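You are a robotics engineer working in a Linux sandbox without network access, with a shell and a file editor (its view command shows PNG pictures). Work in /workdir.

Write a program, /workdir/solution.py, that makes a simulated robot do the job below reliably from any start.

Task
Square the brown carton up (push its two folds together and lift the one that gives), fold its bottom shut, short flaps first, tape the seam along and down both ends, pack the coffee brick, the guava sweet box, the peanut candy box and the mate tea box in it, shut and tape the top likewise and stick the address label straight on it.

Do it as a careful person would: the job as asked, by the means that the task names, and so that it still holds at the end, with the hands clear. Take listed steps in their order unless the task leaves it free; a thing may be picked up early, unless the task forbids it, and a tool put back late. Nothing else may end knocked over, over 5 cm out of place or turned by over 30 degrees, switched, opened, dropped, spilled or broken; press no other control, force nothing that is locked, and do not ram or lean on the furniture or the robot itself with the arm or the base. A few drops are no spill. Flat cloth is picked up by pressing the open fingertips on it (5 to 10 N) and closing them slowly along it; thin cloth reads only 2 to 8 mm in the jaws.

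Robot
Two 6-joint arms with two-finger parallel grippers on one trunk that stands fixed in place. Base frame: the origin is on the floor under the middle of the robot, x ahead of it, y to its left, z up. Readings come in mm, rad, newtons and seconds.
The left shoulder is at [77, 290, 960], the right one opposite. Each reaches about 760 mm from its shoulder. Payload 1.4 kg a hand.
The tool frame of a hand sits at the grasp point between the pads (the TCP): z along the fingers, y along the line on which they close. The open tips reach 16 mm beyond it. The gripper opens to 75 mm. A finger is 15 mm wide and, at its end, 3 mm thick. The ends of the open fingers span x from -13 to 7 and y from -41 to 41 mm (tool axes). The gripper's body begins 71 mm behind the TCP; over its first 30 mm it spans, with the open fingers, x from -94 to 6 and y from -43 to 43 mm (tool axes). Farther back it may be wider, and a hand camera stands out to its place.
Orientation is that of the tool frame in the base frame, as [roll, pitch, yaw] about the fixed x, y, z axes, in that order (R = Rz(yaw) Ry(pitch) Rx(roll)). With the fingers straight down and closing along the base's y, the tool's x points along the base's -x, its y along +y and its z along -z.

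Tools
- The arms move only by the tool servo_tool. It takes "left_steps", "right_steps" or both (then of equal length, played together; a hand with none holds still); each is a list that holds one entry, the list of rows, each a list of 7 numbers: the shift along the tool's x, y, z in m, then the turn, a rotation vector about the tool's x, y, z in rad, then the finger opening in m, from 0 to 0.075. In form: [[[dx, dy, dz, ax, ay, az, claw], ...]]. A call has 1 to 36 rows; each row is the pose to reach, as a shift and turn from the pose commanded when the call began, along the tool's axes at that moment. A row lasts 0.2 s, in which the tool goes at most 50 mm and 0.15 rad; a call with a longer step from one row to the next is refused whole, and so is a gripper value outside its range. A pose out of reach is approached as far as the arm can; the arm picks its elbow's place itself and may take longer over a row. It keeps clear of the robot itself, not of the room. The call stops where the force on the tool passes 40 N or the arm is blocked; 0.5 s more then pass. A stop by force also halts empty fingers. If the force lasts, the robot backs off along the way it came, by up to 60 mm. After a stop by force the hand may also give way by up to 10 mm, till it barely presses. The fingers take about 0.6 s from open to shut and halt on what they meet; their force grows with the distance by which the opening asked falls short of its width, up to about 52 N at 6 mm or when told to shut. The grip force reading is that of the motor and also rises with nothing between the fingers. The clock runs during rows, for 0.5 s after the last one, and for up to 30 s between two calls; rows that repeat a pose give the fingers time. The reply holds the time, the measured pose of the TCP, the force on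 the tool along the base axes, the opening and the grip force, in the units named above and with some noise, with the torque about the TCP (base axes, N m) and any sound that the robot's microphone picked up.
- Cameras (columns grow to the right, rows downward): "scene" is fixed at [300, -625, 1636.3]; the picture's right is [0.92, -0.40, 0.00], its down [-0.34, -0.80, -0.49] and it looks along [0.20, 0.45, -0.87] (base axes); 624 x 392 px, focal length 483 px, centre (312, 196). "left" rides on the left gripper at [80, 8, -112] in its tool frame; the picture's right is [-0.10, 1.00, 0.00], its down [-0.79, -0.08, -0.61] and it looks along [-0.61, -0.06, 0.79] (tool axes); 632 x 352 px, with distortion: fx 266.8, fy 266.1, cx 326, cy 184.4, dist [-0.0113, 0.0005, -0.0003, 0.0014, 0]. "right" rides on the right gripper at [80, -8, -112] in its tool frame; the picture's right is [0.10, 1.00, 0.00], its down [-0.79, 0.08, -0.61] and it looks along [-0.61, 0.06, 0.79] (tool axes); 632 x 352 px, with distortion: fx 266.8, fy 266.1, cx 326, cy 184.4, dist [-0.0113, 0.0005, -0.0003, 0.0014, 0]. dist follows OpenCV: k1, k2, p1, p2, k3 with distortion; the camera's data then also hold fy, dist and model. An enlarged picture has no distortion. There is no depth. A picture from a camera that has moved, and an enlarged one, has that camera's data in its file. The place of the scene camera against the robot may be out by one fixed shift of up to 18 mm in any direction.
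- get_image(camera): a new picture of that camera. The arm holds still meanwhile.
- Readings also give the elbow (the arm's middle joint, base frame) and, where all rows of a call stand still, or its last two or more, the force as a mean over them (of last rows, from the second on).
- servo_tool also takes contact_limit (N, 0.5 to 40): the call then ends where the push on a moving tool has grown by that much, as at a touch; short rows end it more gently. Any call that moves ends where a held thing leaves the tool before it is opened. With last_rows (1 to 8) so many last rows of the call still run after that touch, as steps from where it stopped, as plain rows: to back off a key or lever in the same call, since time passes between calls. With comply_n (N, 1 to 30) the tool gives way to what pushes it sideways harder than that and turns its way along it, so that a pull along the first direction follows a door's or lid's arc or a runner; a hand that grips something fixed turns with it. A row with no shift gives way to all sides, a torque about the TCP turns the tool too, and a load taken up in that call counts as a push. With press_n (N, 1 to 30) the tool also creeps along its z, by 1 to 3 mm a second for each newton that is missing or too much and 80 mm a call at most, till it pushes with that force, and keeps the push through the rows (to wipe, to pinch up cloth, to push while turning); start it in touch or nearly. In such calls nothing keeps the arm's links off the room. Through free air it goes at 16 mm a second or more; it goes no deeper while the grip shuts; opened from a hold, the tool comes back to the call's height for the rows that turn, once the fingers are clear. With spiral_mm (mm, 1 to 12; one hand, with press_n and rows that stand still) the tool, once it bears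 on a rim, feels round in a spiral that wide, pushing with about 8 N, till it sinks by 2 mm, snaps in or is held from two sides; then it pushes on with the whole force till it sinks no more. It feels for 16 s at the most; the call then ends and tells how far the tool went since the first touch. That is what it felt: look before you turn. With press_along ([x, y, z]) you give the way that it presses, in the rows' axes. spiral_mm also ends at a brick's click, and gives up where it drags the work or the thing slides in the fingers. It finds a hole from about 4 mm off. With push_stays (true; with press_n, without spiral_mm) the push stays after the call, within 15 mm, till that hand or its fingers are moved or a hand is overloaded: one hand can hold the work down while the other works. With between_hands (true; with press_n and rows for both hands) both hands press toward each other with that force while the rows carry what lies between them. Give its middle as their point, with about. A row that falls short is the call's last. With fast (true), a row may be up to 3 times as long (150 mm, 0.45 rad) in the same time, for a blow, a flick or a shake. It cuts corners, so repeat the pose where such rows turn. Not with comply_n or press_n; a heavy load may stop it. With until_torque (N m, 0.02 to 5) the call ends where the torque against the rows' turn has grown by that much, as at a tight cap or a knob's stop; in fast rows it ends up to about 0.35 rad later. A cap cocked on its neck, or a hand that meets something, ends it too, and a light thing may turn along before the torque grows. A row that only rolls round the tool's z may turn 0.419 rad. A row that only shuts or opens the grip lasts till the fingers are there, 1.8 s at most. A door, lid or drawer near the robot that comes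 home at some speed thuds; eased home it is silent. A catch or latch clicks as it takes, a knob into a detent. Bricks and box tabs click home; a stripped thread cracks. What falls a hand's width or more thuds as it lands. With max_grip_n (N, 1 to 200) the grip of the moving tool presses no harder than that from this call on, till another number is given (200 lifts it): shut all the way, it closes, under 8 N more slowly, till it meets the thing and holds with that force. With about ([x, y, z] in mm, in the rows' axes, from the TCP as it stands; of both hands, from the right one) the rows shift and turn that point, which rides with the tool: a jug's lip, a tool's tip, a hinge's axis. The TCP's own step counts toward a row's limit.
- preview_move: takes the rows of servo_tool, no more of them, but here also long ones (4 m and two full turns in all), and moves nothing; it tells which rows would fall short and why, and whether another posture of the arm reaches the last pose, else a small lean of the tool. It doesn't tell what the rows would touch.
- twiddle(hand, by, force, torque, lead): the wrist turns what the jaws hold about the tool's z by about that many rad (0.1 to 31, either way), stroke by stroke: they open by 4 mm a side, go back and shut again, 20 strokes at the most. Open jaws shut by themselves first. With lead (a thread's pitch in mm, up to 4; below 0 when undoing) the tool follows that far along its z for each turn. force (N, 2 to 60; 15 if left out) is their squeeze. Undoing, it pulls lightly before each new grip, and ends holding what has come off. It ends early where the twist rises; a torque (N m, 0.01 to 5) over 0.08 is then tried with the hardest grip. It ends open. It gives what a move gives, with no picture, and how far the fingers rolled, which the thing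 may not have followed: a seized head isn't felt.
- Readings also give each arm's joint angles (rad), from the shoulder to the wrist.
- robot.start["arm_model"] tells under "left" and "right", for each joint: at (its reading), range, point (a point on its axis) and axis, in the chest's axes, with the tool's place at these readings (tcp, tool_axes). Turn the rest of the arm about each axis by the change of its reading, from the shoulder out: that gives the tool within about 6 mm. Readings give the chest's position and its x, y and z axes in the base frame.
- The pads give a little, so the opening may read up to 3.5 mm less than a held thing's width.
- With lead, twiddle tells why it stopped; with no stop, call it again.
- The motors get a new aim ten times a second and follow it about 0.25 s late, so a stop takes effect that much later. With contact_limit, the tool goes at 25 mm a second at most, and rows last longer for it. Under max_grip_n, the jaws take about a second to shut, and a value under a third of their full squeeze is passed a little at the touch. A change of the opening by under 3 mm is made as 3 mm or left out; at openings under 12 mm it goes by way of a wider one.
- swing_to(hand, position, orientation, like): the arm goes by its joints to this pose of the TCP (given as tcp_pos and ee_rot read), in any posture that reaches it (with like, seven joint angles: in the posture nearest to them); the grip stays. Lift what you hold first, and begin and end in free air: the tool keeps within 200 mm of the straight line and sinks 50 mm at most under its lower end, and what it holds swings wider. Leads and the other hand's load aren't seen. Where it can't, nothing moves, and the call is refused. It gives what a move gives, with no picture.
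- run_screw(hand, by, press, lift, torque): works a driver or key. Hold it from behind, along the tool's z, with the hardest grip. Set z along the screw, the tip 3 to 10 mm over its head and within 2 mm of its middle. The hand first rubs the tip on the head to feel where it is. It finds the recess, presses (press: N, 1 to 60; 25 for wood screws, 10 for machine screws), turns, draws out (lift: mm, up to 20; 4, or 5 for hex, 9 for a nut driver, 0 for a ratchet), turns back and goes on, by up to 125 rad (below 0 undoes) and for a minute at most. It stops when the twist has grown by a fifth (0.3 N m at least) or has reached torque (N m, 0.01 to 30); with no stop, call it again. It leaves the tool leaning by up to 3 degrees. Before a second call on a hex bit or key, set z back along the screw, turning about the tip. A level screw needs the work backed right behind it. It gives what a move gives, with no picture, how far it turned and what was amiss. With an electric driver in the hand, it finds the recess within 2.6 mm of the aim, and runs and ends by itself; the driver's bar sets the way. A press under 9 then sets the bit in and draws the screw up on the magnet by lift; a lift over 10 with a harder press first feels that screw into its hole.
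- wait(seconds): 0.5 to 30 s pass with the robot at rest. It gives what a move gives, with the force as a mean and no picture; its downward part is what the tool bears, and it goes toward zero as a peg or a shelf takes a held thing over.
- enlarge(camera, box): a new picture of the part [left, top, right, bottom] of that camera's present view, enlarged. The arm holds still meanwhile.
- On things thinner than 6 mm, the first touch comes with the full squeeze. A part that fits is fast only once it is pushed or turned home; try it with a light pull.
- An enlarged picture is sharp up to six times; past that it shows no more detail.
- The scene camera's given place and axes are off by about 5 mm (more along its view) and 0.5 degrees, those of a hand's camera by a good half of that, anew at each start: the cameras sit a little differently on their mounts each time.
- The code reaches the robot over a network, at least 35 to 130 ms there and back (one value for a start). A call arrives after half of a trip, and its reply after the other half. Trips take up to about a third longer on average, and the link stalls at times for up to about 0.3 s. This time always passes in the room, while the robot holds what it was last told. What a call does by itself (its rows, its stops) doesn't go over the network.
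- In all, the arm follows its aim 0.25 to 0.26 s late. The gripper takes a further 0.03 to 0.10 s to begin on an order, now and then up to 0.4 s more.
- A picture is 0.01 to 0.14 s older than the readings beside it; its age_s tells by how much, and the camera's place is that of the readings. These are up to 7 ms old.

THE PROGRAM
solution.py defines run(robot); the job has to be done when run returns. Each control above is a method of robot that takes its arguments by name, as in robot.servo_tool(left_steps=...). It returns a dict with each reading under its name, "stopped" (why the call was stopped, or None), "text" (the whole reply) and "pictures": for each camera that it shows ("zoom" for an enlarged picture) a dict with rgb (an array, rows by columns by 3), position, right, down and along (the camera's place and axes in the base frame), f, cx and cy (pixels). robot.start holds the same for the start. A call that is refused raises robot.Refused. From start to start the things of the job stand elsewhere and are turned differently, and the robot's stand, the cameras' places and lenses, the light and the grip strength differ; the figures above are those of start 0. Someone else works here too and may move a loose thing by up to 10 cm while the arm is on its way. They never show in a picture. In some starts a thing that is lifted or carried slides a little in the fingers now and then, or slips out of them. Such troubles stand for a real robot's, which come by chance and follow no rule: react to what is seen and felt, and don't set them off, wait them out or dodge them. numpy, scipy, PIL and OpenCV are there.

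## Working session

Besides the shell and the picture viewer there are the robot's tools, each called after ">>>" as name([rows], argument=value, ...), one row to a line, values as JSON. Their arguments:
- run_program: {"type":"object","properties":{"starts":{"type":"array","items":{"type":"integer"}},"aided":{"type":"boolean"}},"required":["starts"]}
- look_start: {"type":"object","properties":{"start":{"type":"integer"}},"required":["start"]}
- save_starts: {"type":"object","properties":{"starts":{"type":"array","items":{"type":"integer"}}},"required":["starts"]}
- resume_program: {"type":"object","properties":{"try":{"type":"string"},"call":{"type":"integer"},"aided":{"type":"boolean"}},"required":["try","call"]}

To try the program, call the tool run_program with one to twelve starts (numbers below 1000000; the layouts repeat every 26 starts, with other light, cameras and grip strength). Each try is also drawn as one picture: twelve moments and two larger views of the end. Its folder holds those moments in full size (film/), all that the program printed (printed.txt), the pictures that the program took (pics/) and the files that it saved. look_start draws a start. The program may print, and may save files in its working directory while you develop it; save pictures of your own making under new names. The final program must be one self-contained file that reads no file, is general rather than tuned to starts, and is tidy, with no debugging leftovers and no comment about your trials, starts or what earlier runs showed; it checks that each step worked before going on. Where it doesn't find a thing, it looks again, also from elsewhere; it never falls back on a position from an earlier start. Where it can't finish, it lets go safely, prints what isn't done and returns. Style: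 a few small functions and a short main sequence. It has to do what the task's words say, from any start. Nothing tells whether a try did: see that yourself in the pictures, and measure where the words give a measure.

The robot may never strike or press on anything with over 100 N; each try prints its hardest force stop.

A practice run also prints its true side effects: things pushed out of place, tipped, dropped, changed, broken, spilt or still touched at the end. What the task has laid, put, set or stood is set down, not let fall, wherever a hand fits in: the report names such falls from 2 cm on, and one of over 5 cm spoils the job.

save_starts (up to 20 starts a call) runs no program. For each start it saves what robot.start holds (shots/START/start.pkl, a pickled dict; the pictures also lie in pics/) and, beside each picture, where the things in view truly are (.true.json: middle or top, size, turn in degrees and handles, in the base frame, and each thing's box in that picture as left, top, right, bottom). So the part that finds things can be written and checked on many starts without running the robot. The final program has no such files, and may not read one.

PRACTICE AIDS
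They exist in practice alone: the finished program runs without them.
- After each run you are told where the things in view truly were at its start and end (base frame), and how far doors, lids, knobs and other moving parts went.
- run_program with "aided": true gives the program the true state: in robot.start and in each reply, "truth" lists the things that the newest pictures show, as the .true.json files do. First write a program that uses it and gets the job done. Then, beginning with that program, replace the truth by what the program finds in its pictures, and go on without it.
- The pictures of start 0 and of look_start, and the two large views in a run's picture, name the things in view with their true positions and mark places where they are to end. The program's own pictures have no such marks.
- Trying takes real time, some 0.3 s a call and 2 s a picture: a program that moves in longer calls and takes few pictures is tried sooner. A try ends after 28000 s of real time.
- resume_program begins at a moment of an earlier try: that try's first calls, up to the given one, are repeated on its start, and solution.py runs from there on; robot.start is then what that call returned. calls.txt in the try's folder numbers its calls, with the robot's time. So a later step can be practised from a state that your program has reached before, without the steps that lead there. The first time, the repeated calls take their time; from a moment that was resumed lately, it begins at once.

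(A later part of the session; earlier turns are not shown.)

```bash
cd /workdir; cat src/l_tape.py src/m_pack.py src/n_label.py src/z_main.py
```

```text
# ---------------------------------------------------------------- taping

STRIP = block((-103, 103), (-24, 24), (54, 54.6))
FLEX = 4.0  # by how much the roller is read deeper than it lies when it presses
DROOP = -3.0  # and how far beside the seam, as the gun's weight bends the wrist


def seam(carton):
    """The frame in the middle of the shut end; the tape is drawn along its x."""
    return carton.frame @ flat(0, 0, 54, 180)


def hold_shut(job):
    """The left hand gathers both long flaps between its open fingers, and presses them down."""
    carton = job.carton
    tool = seam(carton) @ tip_at((30, 0, 0), aim(180, 55))
    between = np.mean([at(carton.flap(wall), (0, -BOARD, FLAP)) for wall in ("near", "far")], 0) - carton.frame[:3, 3]
    job.travel("left", pose((*between[:2], 80)) @ tool, 75)
    job.settle("left")
    job.go("left", pose((*between[:2], 40)) @ tool, speed=40)
    job.go("left", pose(15 * Z) @ tool, 55, speed=30)
    job.go("left", loaded("left", pose(2 * Z) @ tool, -24 * Z), speed=30)
    carton.angles.update(near=90.0, far=90.0)


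def hold_aside(job):
    """The left hand makes way for the gun, and goes on pressing beside the seam."""
    line = seam(job.carton)
    tool = line @ tip_at((10, -56, 2), aim(138, 65, -90))
    job.go("left", pose(25 * Z + 20 * line[:3, 0]) @ job.read("left"), speed=80)
    job.go("left", pose(25 * Z) @ tool, 0)
    job.go("left", loaded("left", tool, -24 * Z), speed=40)


def gun_at(job, x, z, lean, push=(0, 0, 0), off=(0, 0, 0)):
    """The right hand's pose for the roller to lie at a place by the seam, and to push there."""
    line = seam(job.carton)
    frame = line @ pose(vec(x, DROOP, z) + off, rot(Y, -lean) @ axes(Y, -Z)) @ pose(-ROLLER)
    return loaded("right", job.carrying("right", frame), line[:3, :3] @ push, at(job.held["right"][1], ROLLER))


def way_to_carton(job):
    """The right hand's way with the gun, which stays low and is turned on its nose before it comes near."""
    start, end = job.goal["right"], gun_at(job, -165, -54, 12)
    joints = np.r_[job.motors_for("right", start)[0], job.motors_for("right", end)[1:]]
    tools = job.joint_way("right", start, job.tool_at("right", joints))
    return [pose((TABLE + 28 - job.body("right", tool)[:, 2].min()) * Z) @ tool for tool in tools] + [end]


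def hover(job, *places):
    job.go("right", [gun_at(job, *place) for place in places], speed=60, spin=30, hold=1)
    job.settle("right", at(job.held["right"][1], ROLLER))


def unrolled(job):
    """The most rips that were heard with no snap between them; the roll gives one for each 20 mm that stick."""
    return max(piece.count("rip") for piece in " ".join(job.heard).split("snap"))


def roll(job, inward, force, places, rips):
    """Presses the tape on place by place, harder where it doesn't take, till so many rips are heard.
    Tells whether they were, and how far the face has given way."""
    off = FLEX * inward
    job.heard.clear()
    for number, (x, z, lean) in enumerate(places):
        due = min(unrolled(job) + 1, number + 1, rips)
        for more in (0, 1, 2.5):
            job.go("right", gun_at(job, x, z, lean, (force + more) * inward, off), speed=25, spin=25, hold=1)
            error = at(inv(seam(job.carton)) @ job.gun.frame, ROLLER) - (x, DROOP, z)
            off = np.where(inward, np.clip(error, -15, 15), np.clip(off - 0.6 * error, -25, 25))
            if error @ inward > 20:
                return False, 0
            if unrolled(job) >= due:
                break
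        if min(unrolled(job), number + 1) >= rips:
            break
    return unrolled(job) >= rips, off @ inward - FLEX


def draw_tape(job):
    """Rolls the tape up the right end, along the seam in two stretches, and down the left end. Tells where it took."""
    def along(*xs):
        return [(x, 12.5, np.interp(x, (-30, 45, 90), (0, -16, -32))) for x in xs]

    hover(job, (-136, -54, 12))
    up, slid = roll(job, X, 4.5, [(-116, z, 12) for z in (-52, -36, -18, -11, -61)], 3)
    job.carton.frame = job.carton.frame @ pose(-slid * X)
    hover(job, (-128, -14, 12), (-122, 25, 5), (-90, 25, 0))
    first, _ = roll(job, -Z, 7, along(-90, -68, -50, -30, -24), 4)
    hold_aside(job)
    second, _ = roll(job, -Z, 7, along(-7, 10, 30, 50, 70, 89, 95), 6)
    hover(job, (92, 26, -36), (134, 22, -54), (132, -20, -56))
    edge, _ = roll(job, -X, 4.5, [(116, -20, -56)], 1)
    hover(job, (132, -20, -56), (132, -35, -56))  # lifted, as it would catch on the wall's edge
    down, _ = roll(job, -X, 4.5, [(116, z, -56) for z in (-35, -50, -57)], 2)
    job.go("right", [gun_at(job, 134, -40, -56), gun_at(job, 150, 50, -40)], speed=60)
    job.go("left", job.raised("left", job.read("left") @ pose(-40 * Z), 30))
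    job.go("right", [gun_at(job, 0, 50, -10), gun_at(job, -165, 45, 5)], speed=200)
    return [up, first, second, edge and down]


def tape(job):
    carton, gun, taped = job.carton, job.gun, np.zeros(4, bool)

    def shut():
        return carton.folded("near", "far") > 75

    def act():
        if max(carton.angles["near"], carton.angles["far"]) < 70:
            reposition(job, TAPE_YAW)
        gun_aside(job, [skin([drum(*carton.frame[:2, 3], 245, (740, 760))])], [AHEAD, REVERSED])
        hold_shut(job)
        job.look(carton, ["right"])
        if not shut():
            raise Missed("the long flaps didn't shut")
        park = gun.frame
        take_gun(job, REVERSED, 30)
        way = way_to_carton(job)
        job.go("right", way, speed=220)
        taped[draw_tape(job)] = True
        carton.solids = [STRIP]
        job.go("right", way[-2::-1], speed=220)
        put_down(job, "right", park, 60)
        job.look(gun, ["right"])

    persist(job, carton, lambda: shut() and taped.all(), act, 9)
# ---------------------------------------------------------------- packing

PITCH = 12  # of the hand in the carton, which lifts its camera over the flap
SLOTS = [vec(x, y, -47) for y in (40, -24) for x in (44, -44)]  # on the carton's floor


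def box_grip(good, end, pitch):
    """Fingers on a box's long sides, the camera over one end."""
    return flat(0, 0, good.height(), 90 - 90 * end) @ tip_at((-14, 0, -16), aim(180, -pitch))


def grip_for(job, hand, good, frames, obstacles, least, leans=(0, 6, ASKEW)):
    """The most upright grip with which a hand has room at a box in these frames; None if there is none."""
    pitches = (12, 4, 20, -4) if hand == "right" else (0, 12, -12, 24, -24, -36)
    for lean, pitch, end in product(leans, pitches, (1, -1)):
        tools = (job.leant(hand, pose(up * Z) @ frame @ box_grip(good, end, pitch), 4, most)
                 for up, most in ((0, lean), (45, 20)) for frame in frames)
        if all(job.ease(hand, [tool], obstacles, 65) > least for tool in tools):
            return end, pitch


def take_box(job, hand, good, how):
    take(job, hand, good, box_grip(good, *how), 72, (28, 58), squeeze=12)
    good.floor = TRAY_FLOOR
    job.go(hand, job.leant(hand, pose(50 * Z) @ job.goal[hand], 3), speed=100)


def free_places(job, good):
    """Places for a box on the tray's floor or on the table, those nearest to the right shoulder first."""
    tray = job.things["tray"]
    others, outline = job.obstacles(*SIDE, good, tray), np.vstack(good.solids[0])
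    spots = sorted(product(range(300, 481, 20), range(-120, 141, 20)), key=lambda spot: norm(spot - shoulder("right")[:2]))
    for (x, y), yaw in product(spots, (135, 90, 0)):
        corners = np.abs(at(inv(tray.frame) @ flat(x, y, TABLE, yaw), outline))[:, :2] - (100, 85)
        on_tray, beside = corners.max() < -8, corners.min(0).max() > 14 and x > nearest_corner(job, "tray")[0] + 5
        place = flat(x, y, TABLE + 4 * on_tray, yaw)
        if (on_tray or beside) and gap(skin(good.parts(place)), others) > 18:
            yield place


def bring_near(job, good, least):
    """The left hand sets a box where the right one can take it. Tells whether there was such a place."""
    obstacles = job.obstacles(*SIDE, good, job.things["tray"])
    if not grip_for(job, "left", good, [good.frame], obstacles, least):
        return False
    for (lean, room), place in product(((2, 7), (6, 5), (6, 3)), free_places(job, good)):
        if grip_for(job, "right", good, [place], obstacles, room, [lean]):
            for turned in (place, place @ flat(0, 0, 0, 180)):
                if how := grip_for(job, "left", good, [good.frame, turned], obstacles, least):
                    job.park("right")
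                    take_box(job, "left", good, how)
                    put_down(job, "left", turned, job.width("left") + 17, above=45)
                    job.look(good)
                    return True
    return False


def inside(carton, good, margin=0):
    return all(np.abs(at(inv(carton.frame), good.middle())) < vec(85, 62, 35) + margin)


def open_slots(packed):
    """Where a box can lie among those in the carton: in the free slots, or else on a flat box that fills one."""
    free, filled = [], []
    for slot in SLOTS:
        there = [points - slot for points in packed if (np.abs(points - slot)[:, :2] < (33, 20)).all(1).any()]
        if not there:
            free.append(slot)
        elif len(there) == 1 and norm(there[0].mean(0)[:2]) < 18 and there[0][:, 2].max() < 45:
            filled.append(slot + np.ptp(there[0][:, 2]) * Z)
    return free + filled or SLOTS


def put_in(job, good, how, slot):
    carton, home, floor = job.carton, good.frame, TABLE + 54 + slot[2]
    job.park("left")
    take_box(job, "right", good, how)
    off = at(job.held["right"][1] @ box_grip(good, *how), TIP) - TIP
    lean = rot(X, np.interp(slot[1], (-24, 40), (-1.5, 12)))  # keeps the hand off the long walls
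    tool = carton.frame @ pose(slot, lean) @ box_grip(good, np.sign(slot[0]), PITCH) @ pose(-off[0] * X)
    lowest = np.sort(np.vstack(good.parts(tool @ job.held["right"][1])[0])[:, 2])[:3].mean()  # a tilted box is pressed level
    tool = pose((floor + 2 - lowest) * Z) @ tool
    inward = -carton.frame[:3, :3] @ (slot * (0.5, 0.5, 0))
    way = [job.raised("right", pose(share * inward) @ tool, TABLE + up - floor) for share, up in ((1, 220), (1, 160), (0, 112))]
    way.append(pose(45 * Z) @ tool)
    job.travel("right", way[0])
    job.go("right", way[1:], speed=100)
    job.settle("right")
    job.go("right", tool, contact_limit=10)
    if job.read("right")[2, 3] > tool[2, 3] + 12:
        job.go("right", way[::-1], speed=100)
        put_down(job, "right", home, 72, above=50)
        raise Missed(f"the {good.name} came down on something", good)
    job.let_go("right")
    job.grip("right", job.width("right") + 10)
    job.go("right", way[::-1], speed=100)
    good.frame, good.floor = carton.frame @ pose(slot), floor
    if not job.glance(good, ["right"]):
        job.look(good)


def pack(job):
    """Packs the goods in the order asked; one that no hand can get at waits till the others have made room."""
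    waiting, packed, carton, misses = [job.things[name] for name in GOODS], [], job.carton, 0
    for _ in range(20):
        for good in [good for good in waiting if inside(carton, good)]:
            packed.append(at(inv(carton.frame), skin(good.parts())))
            waiting.remove(job.things.pop(good.name))
        if not waiting:
            return
        reposition(job, FOLD_YAW)
        for good in (good for good in waiting if inside(carton, good, 35)):  # the carton may have shoved it
            job.look(good)
        for least, good in product((3, 1, 0), waiting):
            try:
                if how := grip_for(job, "right", good, [good.frame], job.obstacles(*SIDE, good, job.things["tray"]), least):
                    slots = open_slots(packed)
                    put_in(job, good, how, slots[misses // 3 % len(slots)])
                    job.look(carton, ["right"])
                    misses = 0
                elif not bring_near(job, good, least):
                    continue
            except Missed as miss:
                recover(job, miss)
                job.look(carton, ["right"])
                misses += 1
            break
    raise Trouble("not all of the goods are in the carton")
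# ---------------------------------------------------------------- the label

def label_place(carton):
    """On the near long flap, lengthwise."""
    return carton.frame @ flat(0, -34, 54, 0)


def label_grip(job, away):
    """A pinch on the label's free end; the hand is swung aside as far as the carton asks."""
    carton, frames = cKDTree(skin(job.carton.parts())), [pose(share * away) @ job.label.frame for share in (0, 0.5, 1)]
    grips = [tip_at((-33, 0, 0), aim(0, 68, 90) @ rot(Y, -swung)) for swung in range(0, 41, 8)]
    return best(grips, lambda grip: min(gap(job.body("left", frame @ grip, 36), carton) for frame in frames), 18)


def dab(job, place, x):
    tool = tip_at(at(place, (x, 0, 0)), aim(10))
    job.go("right", [pose(max(0, 15 - job.read("right")[2, 3] + tool[2, 3]) * Z) @ job.read("right"), pose(12 * Z) @ tool], speed=70)
    job.go("right", loaded("right", tool, -7 * Z), speed=30)


def stick_label(job):
    label, away = job.label, 27 * Z - 60 * job.label.frame[:3, 0]
    take(job, "left", label, label_grip(job, away), 36, (-5, 5), way_in=0.7 * away)
    job.shift("left", away, speed=40)
    job.look(job.carton, ["right"])
    place = label_place(job.carton)
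    tool = job.carrying("left", pose(5 * Z) @ place)
    job.travel("left", pose(60 * Z) @ tool)
    job.go("left", pose(25 * Z) @ tool, speed=50)
    job.settle("left")
    job.go("left", tool, speed=40)
    job.travel("right", tip_at(at(place, (32, 0, 60)), aim(10)), 30)
    dab(job, place, 32)
    job.let_go("left")
    label.frame = place
    job.grip("left", 16)
    job.go("left", pose(5 * Z - 30 * place[:3, 0]) @ tool, speed=30)
    job.go("left", pose(30 * Z - 70 * place[:3, 0]) @ tool)
    job.park("left")
    for x in (10, -15, -38):
        dab(job, place, x)
    job.shift("right", 70 * Z)
    job.look(job.carton, ["right"])


def label_carton(job):
    label, carton = job.label, job.carton
    persist(job, label, lambda: near_to(label.frame, label_place(carton), 50, 180), lambda: stick_label(job))
    if not near_to(label.frame, label_place(carton), 25, 10):
        raise Trouble("the label doesn't lie straight")
# ---------------------------------------------------------------- the job

def get_ready(job):
    views = survey(job)
    points = calibrate(job, views)
    if not find_things(job, views) and not find_things(job, survey(job, aside=50)):
        raise Trouble("some things can't be found: " + ", ".join(name for name, thing in job.things.items() if not thing.seen))
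    job.overview, job.clutter, job.gun_home = views[0], clutter(job, points), job.gun.frame


def shut_bottom(job):
    set_upright(job)
    fold_flaps(job)


def put_gun_back(job):
    move_gun(job, job.gun_home)


STEPS = (("find the things", get_ready), ("square the carton up", square_up), ("fold its bottom shut", shut_bottom),
         ("tape its bottom", tape), ("turn it over", turn_over), ("pack the goods", pack), ("fold its top shut", fold_flaps),
         ("tape its top", tape), ("put the tape gun back", put_gun_back), ("stick the label on", label_carton))


def run(robot):
    job = Job(robot)
    for number, (_, step) in enumerate(STEPS):
        try:
            step(job)
        except Trouble as trouble:
            print(f"Stopped, as {trouble}. Not done:", ", ".join(words for words, _ in STEPS[number:]))
            withdraw(job)
            break
    job.park(*SIDE)
```

```bash
cd /workdir; cat src/f_things.py src/g_find.py
```

```text
# ---------------------------------------------------------------- the things

BOARD, FLAP = 3.5, 76.0
WALLS = ("near", "right", "far", "left")
GOODS = {"coffee brick": (75, 48, 40), "guava sweet box": (75, 50, 34), "peanut candy box": (72, 46, 38),
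         "mate tea box": (70, 50, 40)}
ROLL, ROLLER = vec(33, 8, 29), vec(141, -50, 29)  # in the tape gun's frame
CARRIES = {"tray": GOODS, "feeder": ["label"]}
FEEDER = 75  # its height
TRAY_FLOOR = TABLE + 3.5


class Thing:
    """Solids in a frame whose origin lies in the middle of their underside."""

    at_first = pose((0, 0, TABLE + FEEDER))  # about how it lies when the job begins, once it has come to rest

    def __init__(self, name, solids, paints, weight=0.0, floor=TABLE, falls=()):
        self.name, self.solids, self.paints, self.weight, self.floor = name, solids, paints.split(), weight, floor
        self.frame, self.angles, self.seen = None, {}, None
        self.lie, self.falls, self.upset = np.eye(4), falls, False  # once upset, it may lie so turned, on these floors

    def shape(self):
        return [at(self.lie, solid) for solid in self.solids]

    def height(self):
        return max(solid[..., 2].max() for solid in self.shape())

    def resting(self, turn):
        """How it lies in its frame when it is so turned."""
        corners = np.vstack([np.vstack(solid) for solid in self.solids]) @ turn.T
        return pose(-(corners.min(0) + corners.max(0) * (1, 1, 0)) / (2, 2, 1), turn)

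    def parts(self, frame=None):
        return [at(self.frame if frame is None else frame, solid) for solid in self.shape()]

    def corners(self):
        return at(self.frame, np.vstack([solid.reshape(-1, 3) for solid in self.shape()]))

    def middle(self):
        corners = self.corners()
        return (corners.min(0) + corners.max(0)) / 2

    def yaw(self):
        return heading(self.frame[:3, 0])

    def seated(self, frame):
        return flat(*frame[:2, 3], self.floor or frame[2, 3], heading(frame[:3, 0]))

    def like(self, frame, **angles):
        """A copy that has come to rest from this frame."""
        twin = copy(self)
        twin.angles = self.angles | angles
        twin.frame = twin.seated(frame)
        return twin

    def turned(self, degrees):
        return self.like(pose(self.frame[:3, 3], rot(Z, degrees) @ self.frame[:3, :3]))

    def ranges(self):
        """The least and the most of each angle that is free."""
        return {}

    def turns(self):
        return range(0, 360, 30) if len(self.shape()) > 1 else range(-60, 91, 30)

    def stances(self):
        """How it may lie if a step has gone wrong."""
        if not (self.upset and self.falls):
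            return [self, self.seen] if self.seen else []
        twins = [copy(self) for _ in self.falls]
        for twin, (turn, floor) in zip(twins, self.falls):
            twin.lie, twin.floor = self.resting(turn), floor
        return [twin.like(self.frame) for twin in twins]


def hinge(wall, corner):
    """The frame at the upper edge of a carton's wall, inside: x along it, y inward."""
    ways = [200 * X, 150 * rot(Z, corner) @ X]
    ways += [-way for way in ways]
    k = WALLS.index(wall)
    return pose(ways[k - 1] / 2 + (47 if k % 2 else 50.5) * Z, axes(Z, ways[k]))


@lru_cache(maxsize=1000)
def panels(wall, corner, upper, lower):
    """A wall and its two flaps, at these angles."""
    half, free = (100, 100) if wall in ("near", "far") else (75, 71.5)
    frame, flap = hinge(wall, corner), block((-free, free), (-BOARD, 0), (0, FLAP))
    high = 2 * frame[2, 3]
    return [at(frame, block((-half, half), (-BOARD, 0), (-high, 0))), at(frame @ pose(turn=rot(X, -upper)), flap),
            at(frame @ pose(-high * Z, rot(Y, 180) @ rot(X, -lower)), flap)]


class Carton(Thing):
    """Its frame lies amid the walls: x from left to right, z toward the end whose flaps are worked on."""

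    at_first = pose(turn=rot(Z, -90) @ rot(X, 90))

    def __init__(self):
        super().__init__("carton", [], "card", 0.6)
        self.angles = dict.fromkeys(WALLS, 0.0) | {"corner": 2.0}  # of these flaps, and between the walls
        self.other_end = 0.0  # the angle of the other flaps

    def hinge(self, wall):
        return hinge(wall, self.angles["corner"])

    def flap(self, wall, angle=None):
        """The frame of a flap on the table: z from its hinge to its edge."""
        return self.frame @ self.hinge(wall) @ pose(turn=rot(X, -(self.angles[wall] if angle is None else angle)))

    def shape(self):
        return sum((panels(wall, self.angles["corner"], self.angles[wall], self.other_end) for wall in WALLS), []) + self.solids

    def folded(self, *walls):
        return min(self.angles[wall] for wall in walls)

    def stands(self):
        return self.frame[2, 2] > 0.7

    def seated(self, frame):
        return self.placed(*frame[:2, 3], heading(frame[:3, 0]), 0 if frame[2, 2] > 0.7 else 90)

    def ranges(self):
        flaps = dict.fromkeys(("near", "far", "left", "right") if self.stands() else (), (-25, 90))
        return ({"corner": (45 if self.stands() else 2, 110)} if self.other_end < 45 else {}) | flaps

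    def turns(self):
        return range(0, 360, 30) if self.angles["corner"] < 50 else range(-60, 91, 30)

    def stances(self):
        loose = self.seen and self.other_end < 45 and not self.stands()
        return super().stances() + [self.like(self.frame, corner=corner) for corner in (2, 18, 36, 56, 80) if loose]

    def placed(self, x, y, yaw, pitch=0.0, up=0.0):
        """Its frame on the table, or up above it; with a pitch of 90 it lies, its open end to the robot."""
        turn = rot(Z, yaw) @ rot(X, pitch)
        return pose((x, y, TABLE + up - min((solid @ turn[2]).min() for solid in self.shape())), turn)


def make_gun():
    solids = [drum(*ROLL[:2], 55, (4, 54)), drum(*ROLL[:2], 37.5, (3, 55)), block((-152, -25), (-28, -6), (13, 45)),
              drum(*ROLLER[:2], 12.5, (4, 54)), prism([(-41, -40), (150, -55), (67, 22), (-41, 17)], (0, 1.5))]
    turns = np.eye(3), rot(Y, -4) @ rot(X, 180), rot(X, 90) @ rot(Z, 6.7), rot(X, -90) @ rot(Z, -21.5)
    return Thing("tape gun", solids, "yellow red red black mirror", 5.0, falls=[(turn, TABLE) for turn in turns])


def make_box(name, paint):
    solid = block(*np.outer(GOODS[name], (-0.5, 0.5))) + GOODS[name][2] / 2 * Z
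    falls = [(np.eye(3), TRAY_FLOOR), (rot(X, 90), TRAY_FLOOR), (rot(Y, 90), TRAY_FLOOR), (np.eye(3), TRAY_FLOOR + 39)]
    return Thing(name, [solid], paint, 1.5, TRAY_FLOOR, falls)


def make_things():
    things = [Carton(), make_gun(), Thing("label", [block((-50, 50), (-35, 35), (0, 0.3))], "white", floor=None),
              Thing("feeder", [block((-51, 59), (-60, 60), (0, FEEDER))], "black"),
              *map(make_box, reversed(GOODS), ("green", "yellow", "pink", "brown")),
              Thing("tray", [block((-100, 100), (-85, 85), (0, 12))], "steel")]
    return {thing.name: thing for thing in things}
# ---------------------------------------------------------------- finding things

BINS = 12  # directions of edges
COARSE, MEDIUM, FINE = 14, 7, 3  # by how many mm an edge may lie off at the stages of a search
SURE, LIKELY, AS_EXPECTED = 0.3, 0.18, 0.06  # qualities of a fit, and what it adds that a thing is in its place
GRID = np.insert(np.moveaxis(np.mgrid[230:760:5.0, -800:400:5.0], 0, -1), 2, TABLE, axis=2)  # all that is in reach
TONES = np.array([[1 / 3, 1 / 3, 1 / 3], [1, -1, 0], [0, 1, -1]], np.float32)
PAINTS = {  # by how much lighter, redder and yellower than the table they are
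    "card": lambda light, red, yellow: (red + yellow > 11) & (yellow > 5),
    "brown": lambda light, red, yellow: (abs(red - yellow - 32 - light / 9) < 26) & (red > 1 - light / 8) & (yellow > -20) & (light < 15),
    "pink": lambda light, red, yellow: (red > 6) & (yellow < -19),
    "yellow": lambda light, red, yellow: (red > 8) & (yellow > 22),
    "green": lambda light, red, yellow: red < -24,
    "red": lambda light, red, yellow: (red > 14) & (red - yellow > 25),
    "steel": lambda light, red, yellow: (red + yellow < -8) & (red > -19) & (light > -65),
    "black": lambda light, red, yellow: (red + yellow < -20) & (red > -22) & (light < 10),
    "mirror": lambda light, red, yellow: red + yellow < 8,
    "white": lambda light, red, yellow: (red + yellow < -24) & (light > 22)}


def tones(rgb, floor=6):
    return 100 * np.log(rgb + np.float32(floor)) @ TONES.T


def blurred(image, sigma):
    return cv2.GaussianBlur(np.float32(image), (0, 0), sigma)


def edge_maps(rgb):
    """For each direction, how clearly (0 to 1) an edge runs through each pixel."""
    image = blurred(tones(rgb, 25) * np.float32([1, 2.5, 2.5]), 0.8)
    across, down = (cv2.Sobel(image, -1, *order, scale=1 / 8) for order in ((1, 0), (0, 1)))
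    (v, u), powers = np.mgrid[-5:6, -5:6], []
    for angle in np.arange(BINS) * np.pi / BINS:
        c, s = float(np.cos(angle)), float(np.sin(angle))
        line = np.exp(-((u * c + v * s) / 4.5) ** 4 - ((v * c - u * s) / 0.7) ** 2)
        powers.append(cv2.transform(cv2.filter2D(c * down - s * across, -1, line / line.sum()) ** 2, np.ones((1, 3))))
    strongest = cv2.dilate(np.max(powers, 0), np.ones((3, 3))) + 0.01
    return [power / (power + 6) * (power / strongest) ** 2 for power in powers]


class Mesh:
    """Points on the edges and faces of some solids, as weights of their corners."""

    def __init__(self, solids, step):
        self.step, corners = step, np.vstack([np.vstack(solid) for solid in solids])
        weights, edges, quads, self.faces, self.firsts, first = np.eye(len(corners)), [], [], [], [], 0
        for number, solid in enumerate(solids):
            low, high = first + np.arange(2 * len(solid[0])).reshape(2, -1)
            first = high[-1] + 1
            sides = [(low[i - 1], low[i], high[i - 1], high[i]) for i in range(len(low))]
            edges += [pair for a, b, c, d in sides for pair in ((a, b), (c, d), (a, c))[:3 if len(low) == 4 else 2]]
            self.firsts.append(len(self.faces))
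            for face in [[side] for side in sides] + [[(ring[i], ring[i + 1], ring[-1 - i], ring[-2 - i])
                                                       for i in range(len(low) // 2 - 1)] for ring in (low[::-1], high)]:
                quads += [(quad, len(self.faces), number) for quad in face]
                self.faces.append(face[0][:3])

        def shares(a, b, pitch):
            count = int(norm(corners[a] - corners[b]) / pitch + 0.7)
            return (np.arange(count) + 0.5) / max(count, 1)

        self.rim, self.along = np.swapaxes([(weights[[a, b]].T @ (1 - s, s), weights[b] - weights[a])
                                            for a, b in edges for s in shares(a, b, step)], 0, 1)
        self.spots, self.face, self.solid = map(np.array, zip(*[
            (weights[[a, b, c, d]].T @ np.outer((1 - t, t), (1 - s, s)).ravel(), face, number)
            for (a, b, c, d), face, number in quads for s in shares(a, b, 1.5 * step) for t in shares(b, d, 1.5 * step)]))

    def planes(self, corners):
        a, b, c = corners[np.transpose(self.faces)]
        normals = unit(np.cross(b - a, c - a))
        return normals, (normals * a).sum(1)

    def unhidden(self, points, planes, eye):
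        normals, offsets = planes
        start, end = (np.float32(place @ normals.T - offsets + 0.4) for place in (eye, points))
        share = start / (start - end + 1e-4)
        enters = np.maximum.reduceat(np.where(start > 0, np.where(end > 0, 2, share), 0), self.firsts, axis=1)
        leaves = np.minimum.reduceat(np.where((start <= 0) & (end > 0), share, 1), self.firsts, axis=1)
        return (enters >= leaves).all(1)


class Sight:
    """What a picture tells for or against a thing's edges and paints at each pixel."""

    def __init__(self, view, thing, others):
        self.eye, heights = view.frame[:3, 3], thing.corners()[:, 2]
        self.distance = norm(thing.middle() - self.eye)
        view = deepcopy(view)
        view.hide([part for other in others for part in other.parts()], 1, max(heights.min() + 6, heights.max() - 10))
        zoom = min(1, 1.1 * self.distance / view.lens[0, 0])
        rgb, free = (cv2.resize(image, None, fx=zoom, fy=zoom, interpolation=cv2.INTER_AREA) for image in (view.rgb, view.free))
        self.free = np.pad(np.float32(free[2:-2, 2:-2]), 2)
        self.camera = np.array([[zoom, 0, zoom / 2], [0, zoom, zoom / 2], [0, 0, 1]]) @ view.lens @ inv(view.frame)[:3]
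        colours = cv2.split(np.float32(tones(blurred(rgb, 1.2)) - view.table_tone))
        against = np.where(PAINTS["steel"](*colours), -0.1, -0.4)  # any paint may look like steel where it glares
        paints = [blurred(np.where(PAINTS[paint](*colours), 0.6, against), 1.5) * self.free for paint in thing.paints]
        edges, self.maps, self.per_mm = edge_maps(rgb), {}, zoom * view.lens[0, 0] / self.distance
        for scale in (COARSE, MEDIUM, FINE):
            pixels = scale * self.per_mm
            wide = [blurred(cv2.dilate(edge * self.free, np.ones((int(pixels + 1) | 1,) * 2)), pixels / 3.5) for edge in edges]
            usual = [np.maximum(cv2.blur(edge, (int(3 * pixels + 15) | 1,) * 2), 0.22) for edge in wide]
            self.maps[scale] = np.stack([*((np.array(wide) - usual) * self.free), *paints], dtype=np.float16)

    def pixels(self, points, moves):
        seen = np.float32(self.camera @ moves) @ np.float32(np.insert(points, 3, 1, axis=1).T)
        return np.moveaxis(seen[:, :2] / np.maximum(seen[:, 2:], 1e-3), 1, 0)

    def tally(self, mesh, corners, planes, scale, moves):
        """The evidence for each move of a thing, and how much of the thing is in view before the moves."""
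        rim, along, spots = mesh.rim @ corners, unit(mesh.along @ corners), mesh.spots @ corners
        facing = (planes[0][mesh.face] * unit(self.eye - spots)).sum(1)
        edges, faces = mesh.unhidden(rim, planes, self.eye), facing > 0.1
        faces[faces] = mesh.unhidden(spots[faces], planes, self.eye)
        rim, along = rim[edges], along[edges]
        here, on = (np.complex64((1, 1j) @ self.pixels(rim + by * along, STAY)[:, 0]) for by in (0, mesh.step))
        layers = np.r_[np.round(np.angle(on - here) * BINS / np.pi).astype(int) % BINS,
                       np.minimum(BINS + mesh.solid[faces], len(self.maps[scale]) - 1)]
        weights = np.r_[norm(np.cross(along, unit(self.eye - rim))) / crowding(here, on - here + 0.01, FINE * self.per_mm), facing[faces]]
        weights *= min(2, (400 / self.distance) ** 0.5)
        u, v = self.pixels(np.vstack([rim, spots[faces]]), np.vstack([moves, STAY]))
        u, v = np.clip(u, 0, self.free.shape[1] - 1).astype(int), np.clip(v, 0, self.free.shape[0] - 1).astype(int)
        return self.maps[scale][layers, v[:-1], u[:-1]] @ weights, self.free[v[-1], u[-1]] @ weights


def crowding(places, steps, width):
    """How many bits of edge, given as complex pixels, lie on top of each one."""
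    offs = (places[:, None] - places) / steps
    shared = np.maximum(1 - np.abs(offs.real), 0) * np.maximum(1 - np.abs(offs.imag * np.abs(steps) / (1.5 * width)), 0)
    return (shared * (np.abs(np.sin(np.angle(steps)[:, None] - np.angle(steps))) < 0.35)).sum(1)


class Search:
    """Moves and bends copies of a thing till they fit some pictures."""

    def __init__(self, thing, views, others):
        self.radius = norm(thing.corners() - thing.middle()).max()
        self.mesh = Mesh(thing.shape(), 14 if isinstance(thing, Carton) else 5)
        self.sights = [Sight(view, thing, others) for view in views]

    def tally(self, thing, scale, moves):
        corners = thing.corners()
        planes = self.mesh.planes(corners)
        return list(zip(*(sight.tally(self.mesh, corners, planes, scale, moves) for sight in self.sights)))

    def shifted(self, thing, scale, reach, turns, step, count=1):
        """The best few places on a grid round a thing, as (score, thing)."""
        line, origin = np.arange(-reach, reach + 0.01, step), pose(thing.frame[:3, 3])
        moves = np.repeat([origin @ flat(0, 0, 0, turn) @ inv(origin) for turn in turns], len(line) ** 2, 0)
        shifts = np.tile(list(product(line, line)), (len(turns), 1))
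        moves[:, :2, 3] += shifts
        scores, found = sum(self.tally(thing, scale, moves)[0]) - 0.02 * norm(shifts), []
        for _ in range(count):
            k = scores.argmax()
            found.append((scores[k], thing.like(moves[k] @ thing.frame)))
            scores[norm(shifts - shifts[k]) < 2.5 * step] = -np.inf
        return found

    def nudged(self, thing, scale, step):
        return self.shifted(thing, scale, 2 * step, np.arange(-2, 3) * np.degrees(1.3 * step / self.radius), step)[0]

    def bent(self, thing, expected, scale, span, step):
        for name, (least, most) in thing.ranges().items():
            angles = np.unique(np.clip(thing.angles[name] + np.arange(-span, span + 1, step), least, most))
            choices = [thing.like(thing.frame, **{name: angle}) for angle in angles]
            scored = [self.shifted(choice, scale, scale if name == "corner" else 0, [0], scale / 2)[0] for choice in choices]
            thing = max(scored, key=lambda pair: pair[0] - min(abs(pair[1].angles[name] - expected.angles[name]), 20) / 5)[1]
        return thing

    def found(self, expected, turns):
        """The best fit in a wide circle round where a thing is expected, as (score, thing)."""
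        rough = [pair for turn in turns for pair in self.shifted(expected.turned(turn), COARSE, 120, (-10, 0, 10), 10, 3)]
        rough = [expected] + [thing for _, thing in sorted(rough, key=first_of)[-4:]]
        thing = max((self.nudged(self.nudged(thing, COARSE, 6)[1], MEDIUM, 3) for thing in rough), key=first_of)[1]
        thing = self.nudged(self.bent(thing, expected, MEDIUM, 120, 6), MEDIUM, 3)[1]
        thing = self.nudged(self.bent(thing, expected, MEDIUM, 120, 6), FINE, 2)[1]
        return self.nudged(self.bent(thing, thing, FINE, 4, 2), FINE, 0.7)

    def quality(self, thing):
        """The evidence per bit in view; each picture may be a little off."""
        scores, in_view = self.tally(thing, FINE, np.array([pose(shift) for shift in product((-4, -2, 0, 2, 4), repeat=3)]))
        return np.max(scores, 1).sum() / (sum(in_view) + 30)


def first_of(pair):
    return pair[0]


def best_fit(expected, views, others):
    """Looks for a thing in some pictures: as it should lie, or else as it may. Gives the quality and a fitted copy."""
    search = Search(expected, views, others)
    fits = [search.found(expected, (0,) if expected.seen else expected.turns())]
    if expected.upset or search.quality(fits[0][1]) < SURE:
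        fits += [search.found(stance, stance.turns()) for stance in expected.stances()]
    found = max(fits, key=first_of)[1]
    return search.quality(found), found


def adopt(thing, quality, found):
    if quality > LIKELY:
        vars(thing).update(vars(found), seen=found, angles=dict(found.angles))
    return quality > LIKELY


def fit(thing, views, others):
    """Tells whether some pictures show a thing, and takes its place from them."""
    quality, found = best_fit(thing.like(thing.frame), views, others)
    return adopt(thing, quality + AS_EXPECTED * near_to(found.frame, thing.frame, 20, 10), found)


def colours_at(view, points):
    """Which of some points a picture shows, and their tones against the table's."""
    u, v = np.moveaxis(np.clip(view.pixels(points), -9, 9999).astype(np.float32), -1, 0)
    shown, rgb = (cv2.remap(image, u, v, cv2.INTER_NEAREST) for image in (view.free, cv2.blur(view.rgb, (3, 3))))
    return shown > 0, np.float32(tones(rgb) - view.table_tone)


def likely_spots(thing, views, others):
    """The places on the table where a thing's colours show most, at its height."""
    corners = thing.like(thing.at_first).corners()
    width, points = np.ptp(corners, axis=0)[:2].min(), GRID + (corners[:, 2].max() - TABLE) * Z
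    shown, colours = map(np.array, zip(*(colours_at(view, points) for view in views)))
    shares = [(PAINTS[paint](*np.moveaxis(colours, -1, 0)) & shown).sum(0) / (shown.sum(0) + 2) for paint in thing.paints[:2]]
    votes = np.prod([blurred(share, width / 20) for share in shares], 0)
    for other in others:
        distance = norm((points - other.middle())[..., :2])
        votes[distance < 0.6 * np.ptp(other.corners(), axis=0)[:2].min()] = 0
        if thing.name in GOODS and other.name in GOODS:
            votes /= 1 + (distance / 200) ** 4  # they share the tray
    for _ in range(3):
        spot = points.reshape(-1, 3)[votes.argmax()]
        votes[norm(points - spot) < width] = 0
        yield spot


def discover(thing, spots, views, others):
    """Looks for a thing at some places, in the pictures that show them best."""
    def fit_at(spot):
        around = spot + 40 * np.array(list(product((-1, 0, 1), (-1, 0, 1), [0])))[None]
        ways = [view.frame[:3, 3] - spot for view in views]
        worth = [colours_at(view, around)[0].mean() ** 3 * way[2] / max(norm(way), 300) ** 1.5 for view, way in zip(views, ways)]
        return best_fit(thing.like(pose(spot, thing.frame if thing.seen else thing.at_first)), [views[k] for k in np.argsort(worth)[-6:]], others)

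    adopt(thing, *best(map(fit_at, spots), first_of, SURE))


def find_things(job, views):
    """Looks for the things that have not been found yet. Tells whether all of them are known now."""
    for camera, tone in job.table_tone.items():
        looks = [colours_at(view, GRID[20:-15, 20:-30]) for view in views if view.camera == camera]
        tone += np.median(np.vstack([colours[shown] for shown, colours in looks]), 0)
    for thing in (thing for thing in job.things.values() if not thing.seen):
        known = [other for other in job.things.values() if other.seen]
        loads = [other.middle() for other in known if other.name in CARRIES.get(thing.name, ())]
        discover(thing, [np.mean(loads, 0)] if loads else likely_spots(thing, views, known), views, known)
    return all(thing.seen for thing in job.things.values())


def clutter(job, points):
    """Those of the points that belong to other things on the table, which the arms have to keep clear of."""
    points = points[(np.abs(points - (600, -200, TABLE + 225)) < (300, 750, 200)).all(1)]
    points = points[job.obstacles().query(points)[0] > 30]
    return points[cKDTree(points).query_ball_point(points, 45, return_length=True) > 4]
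```

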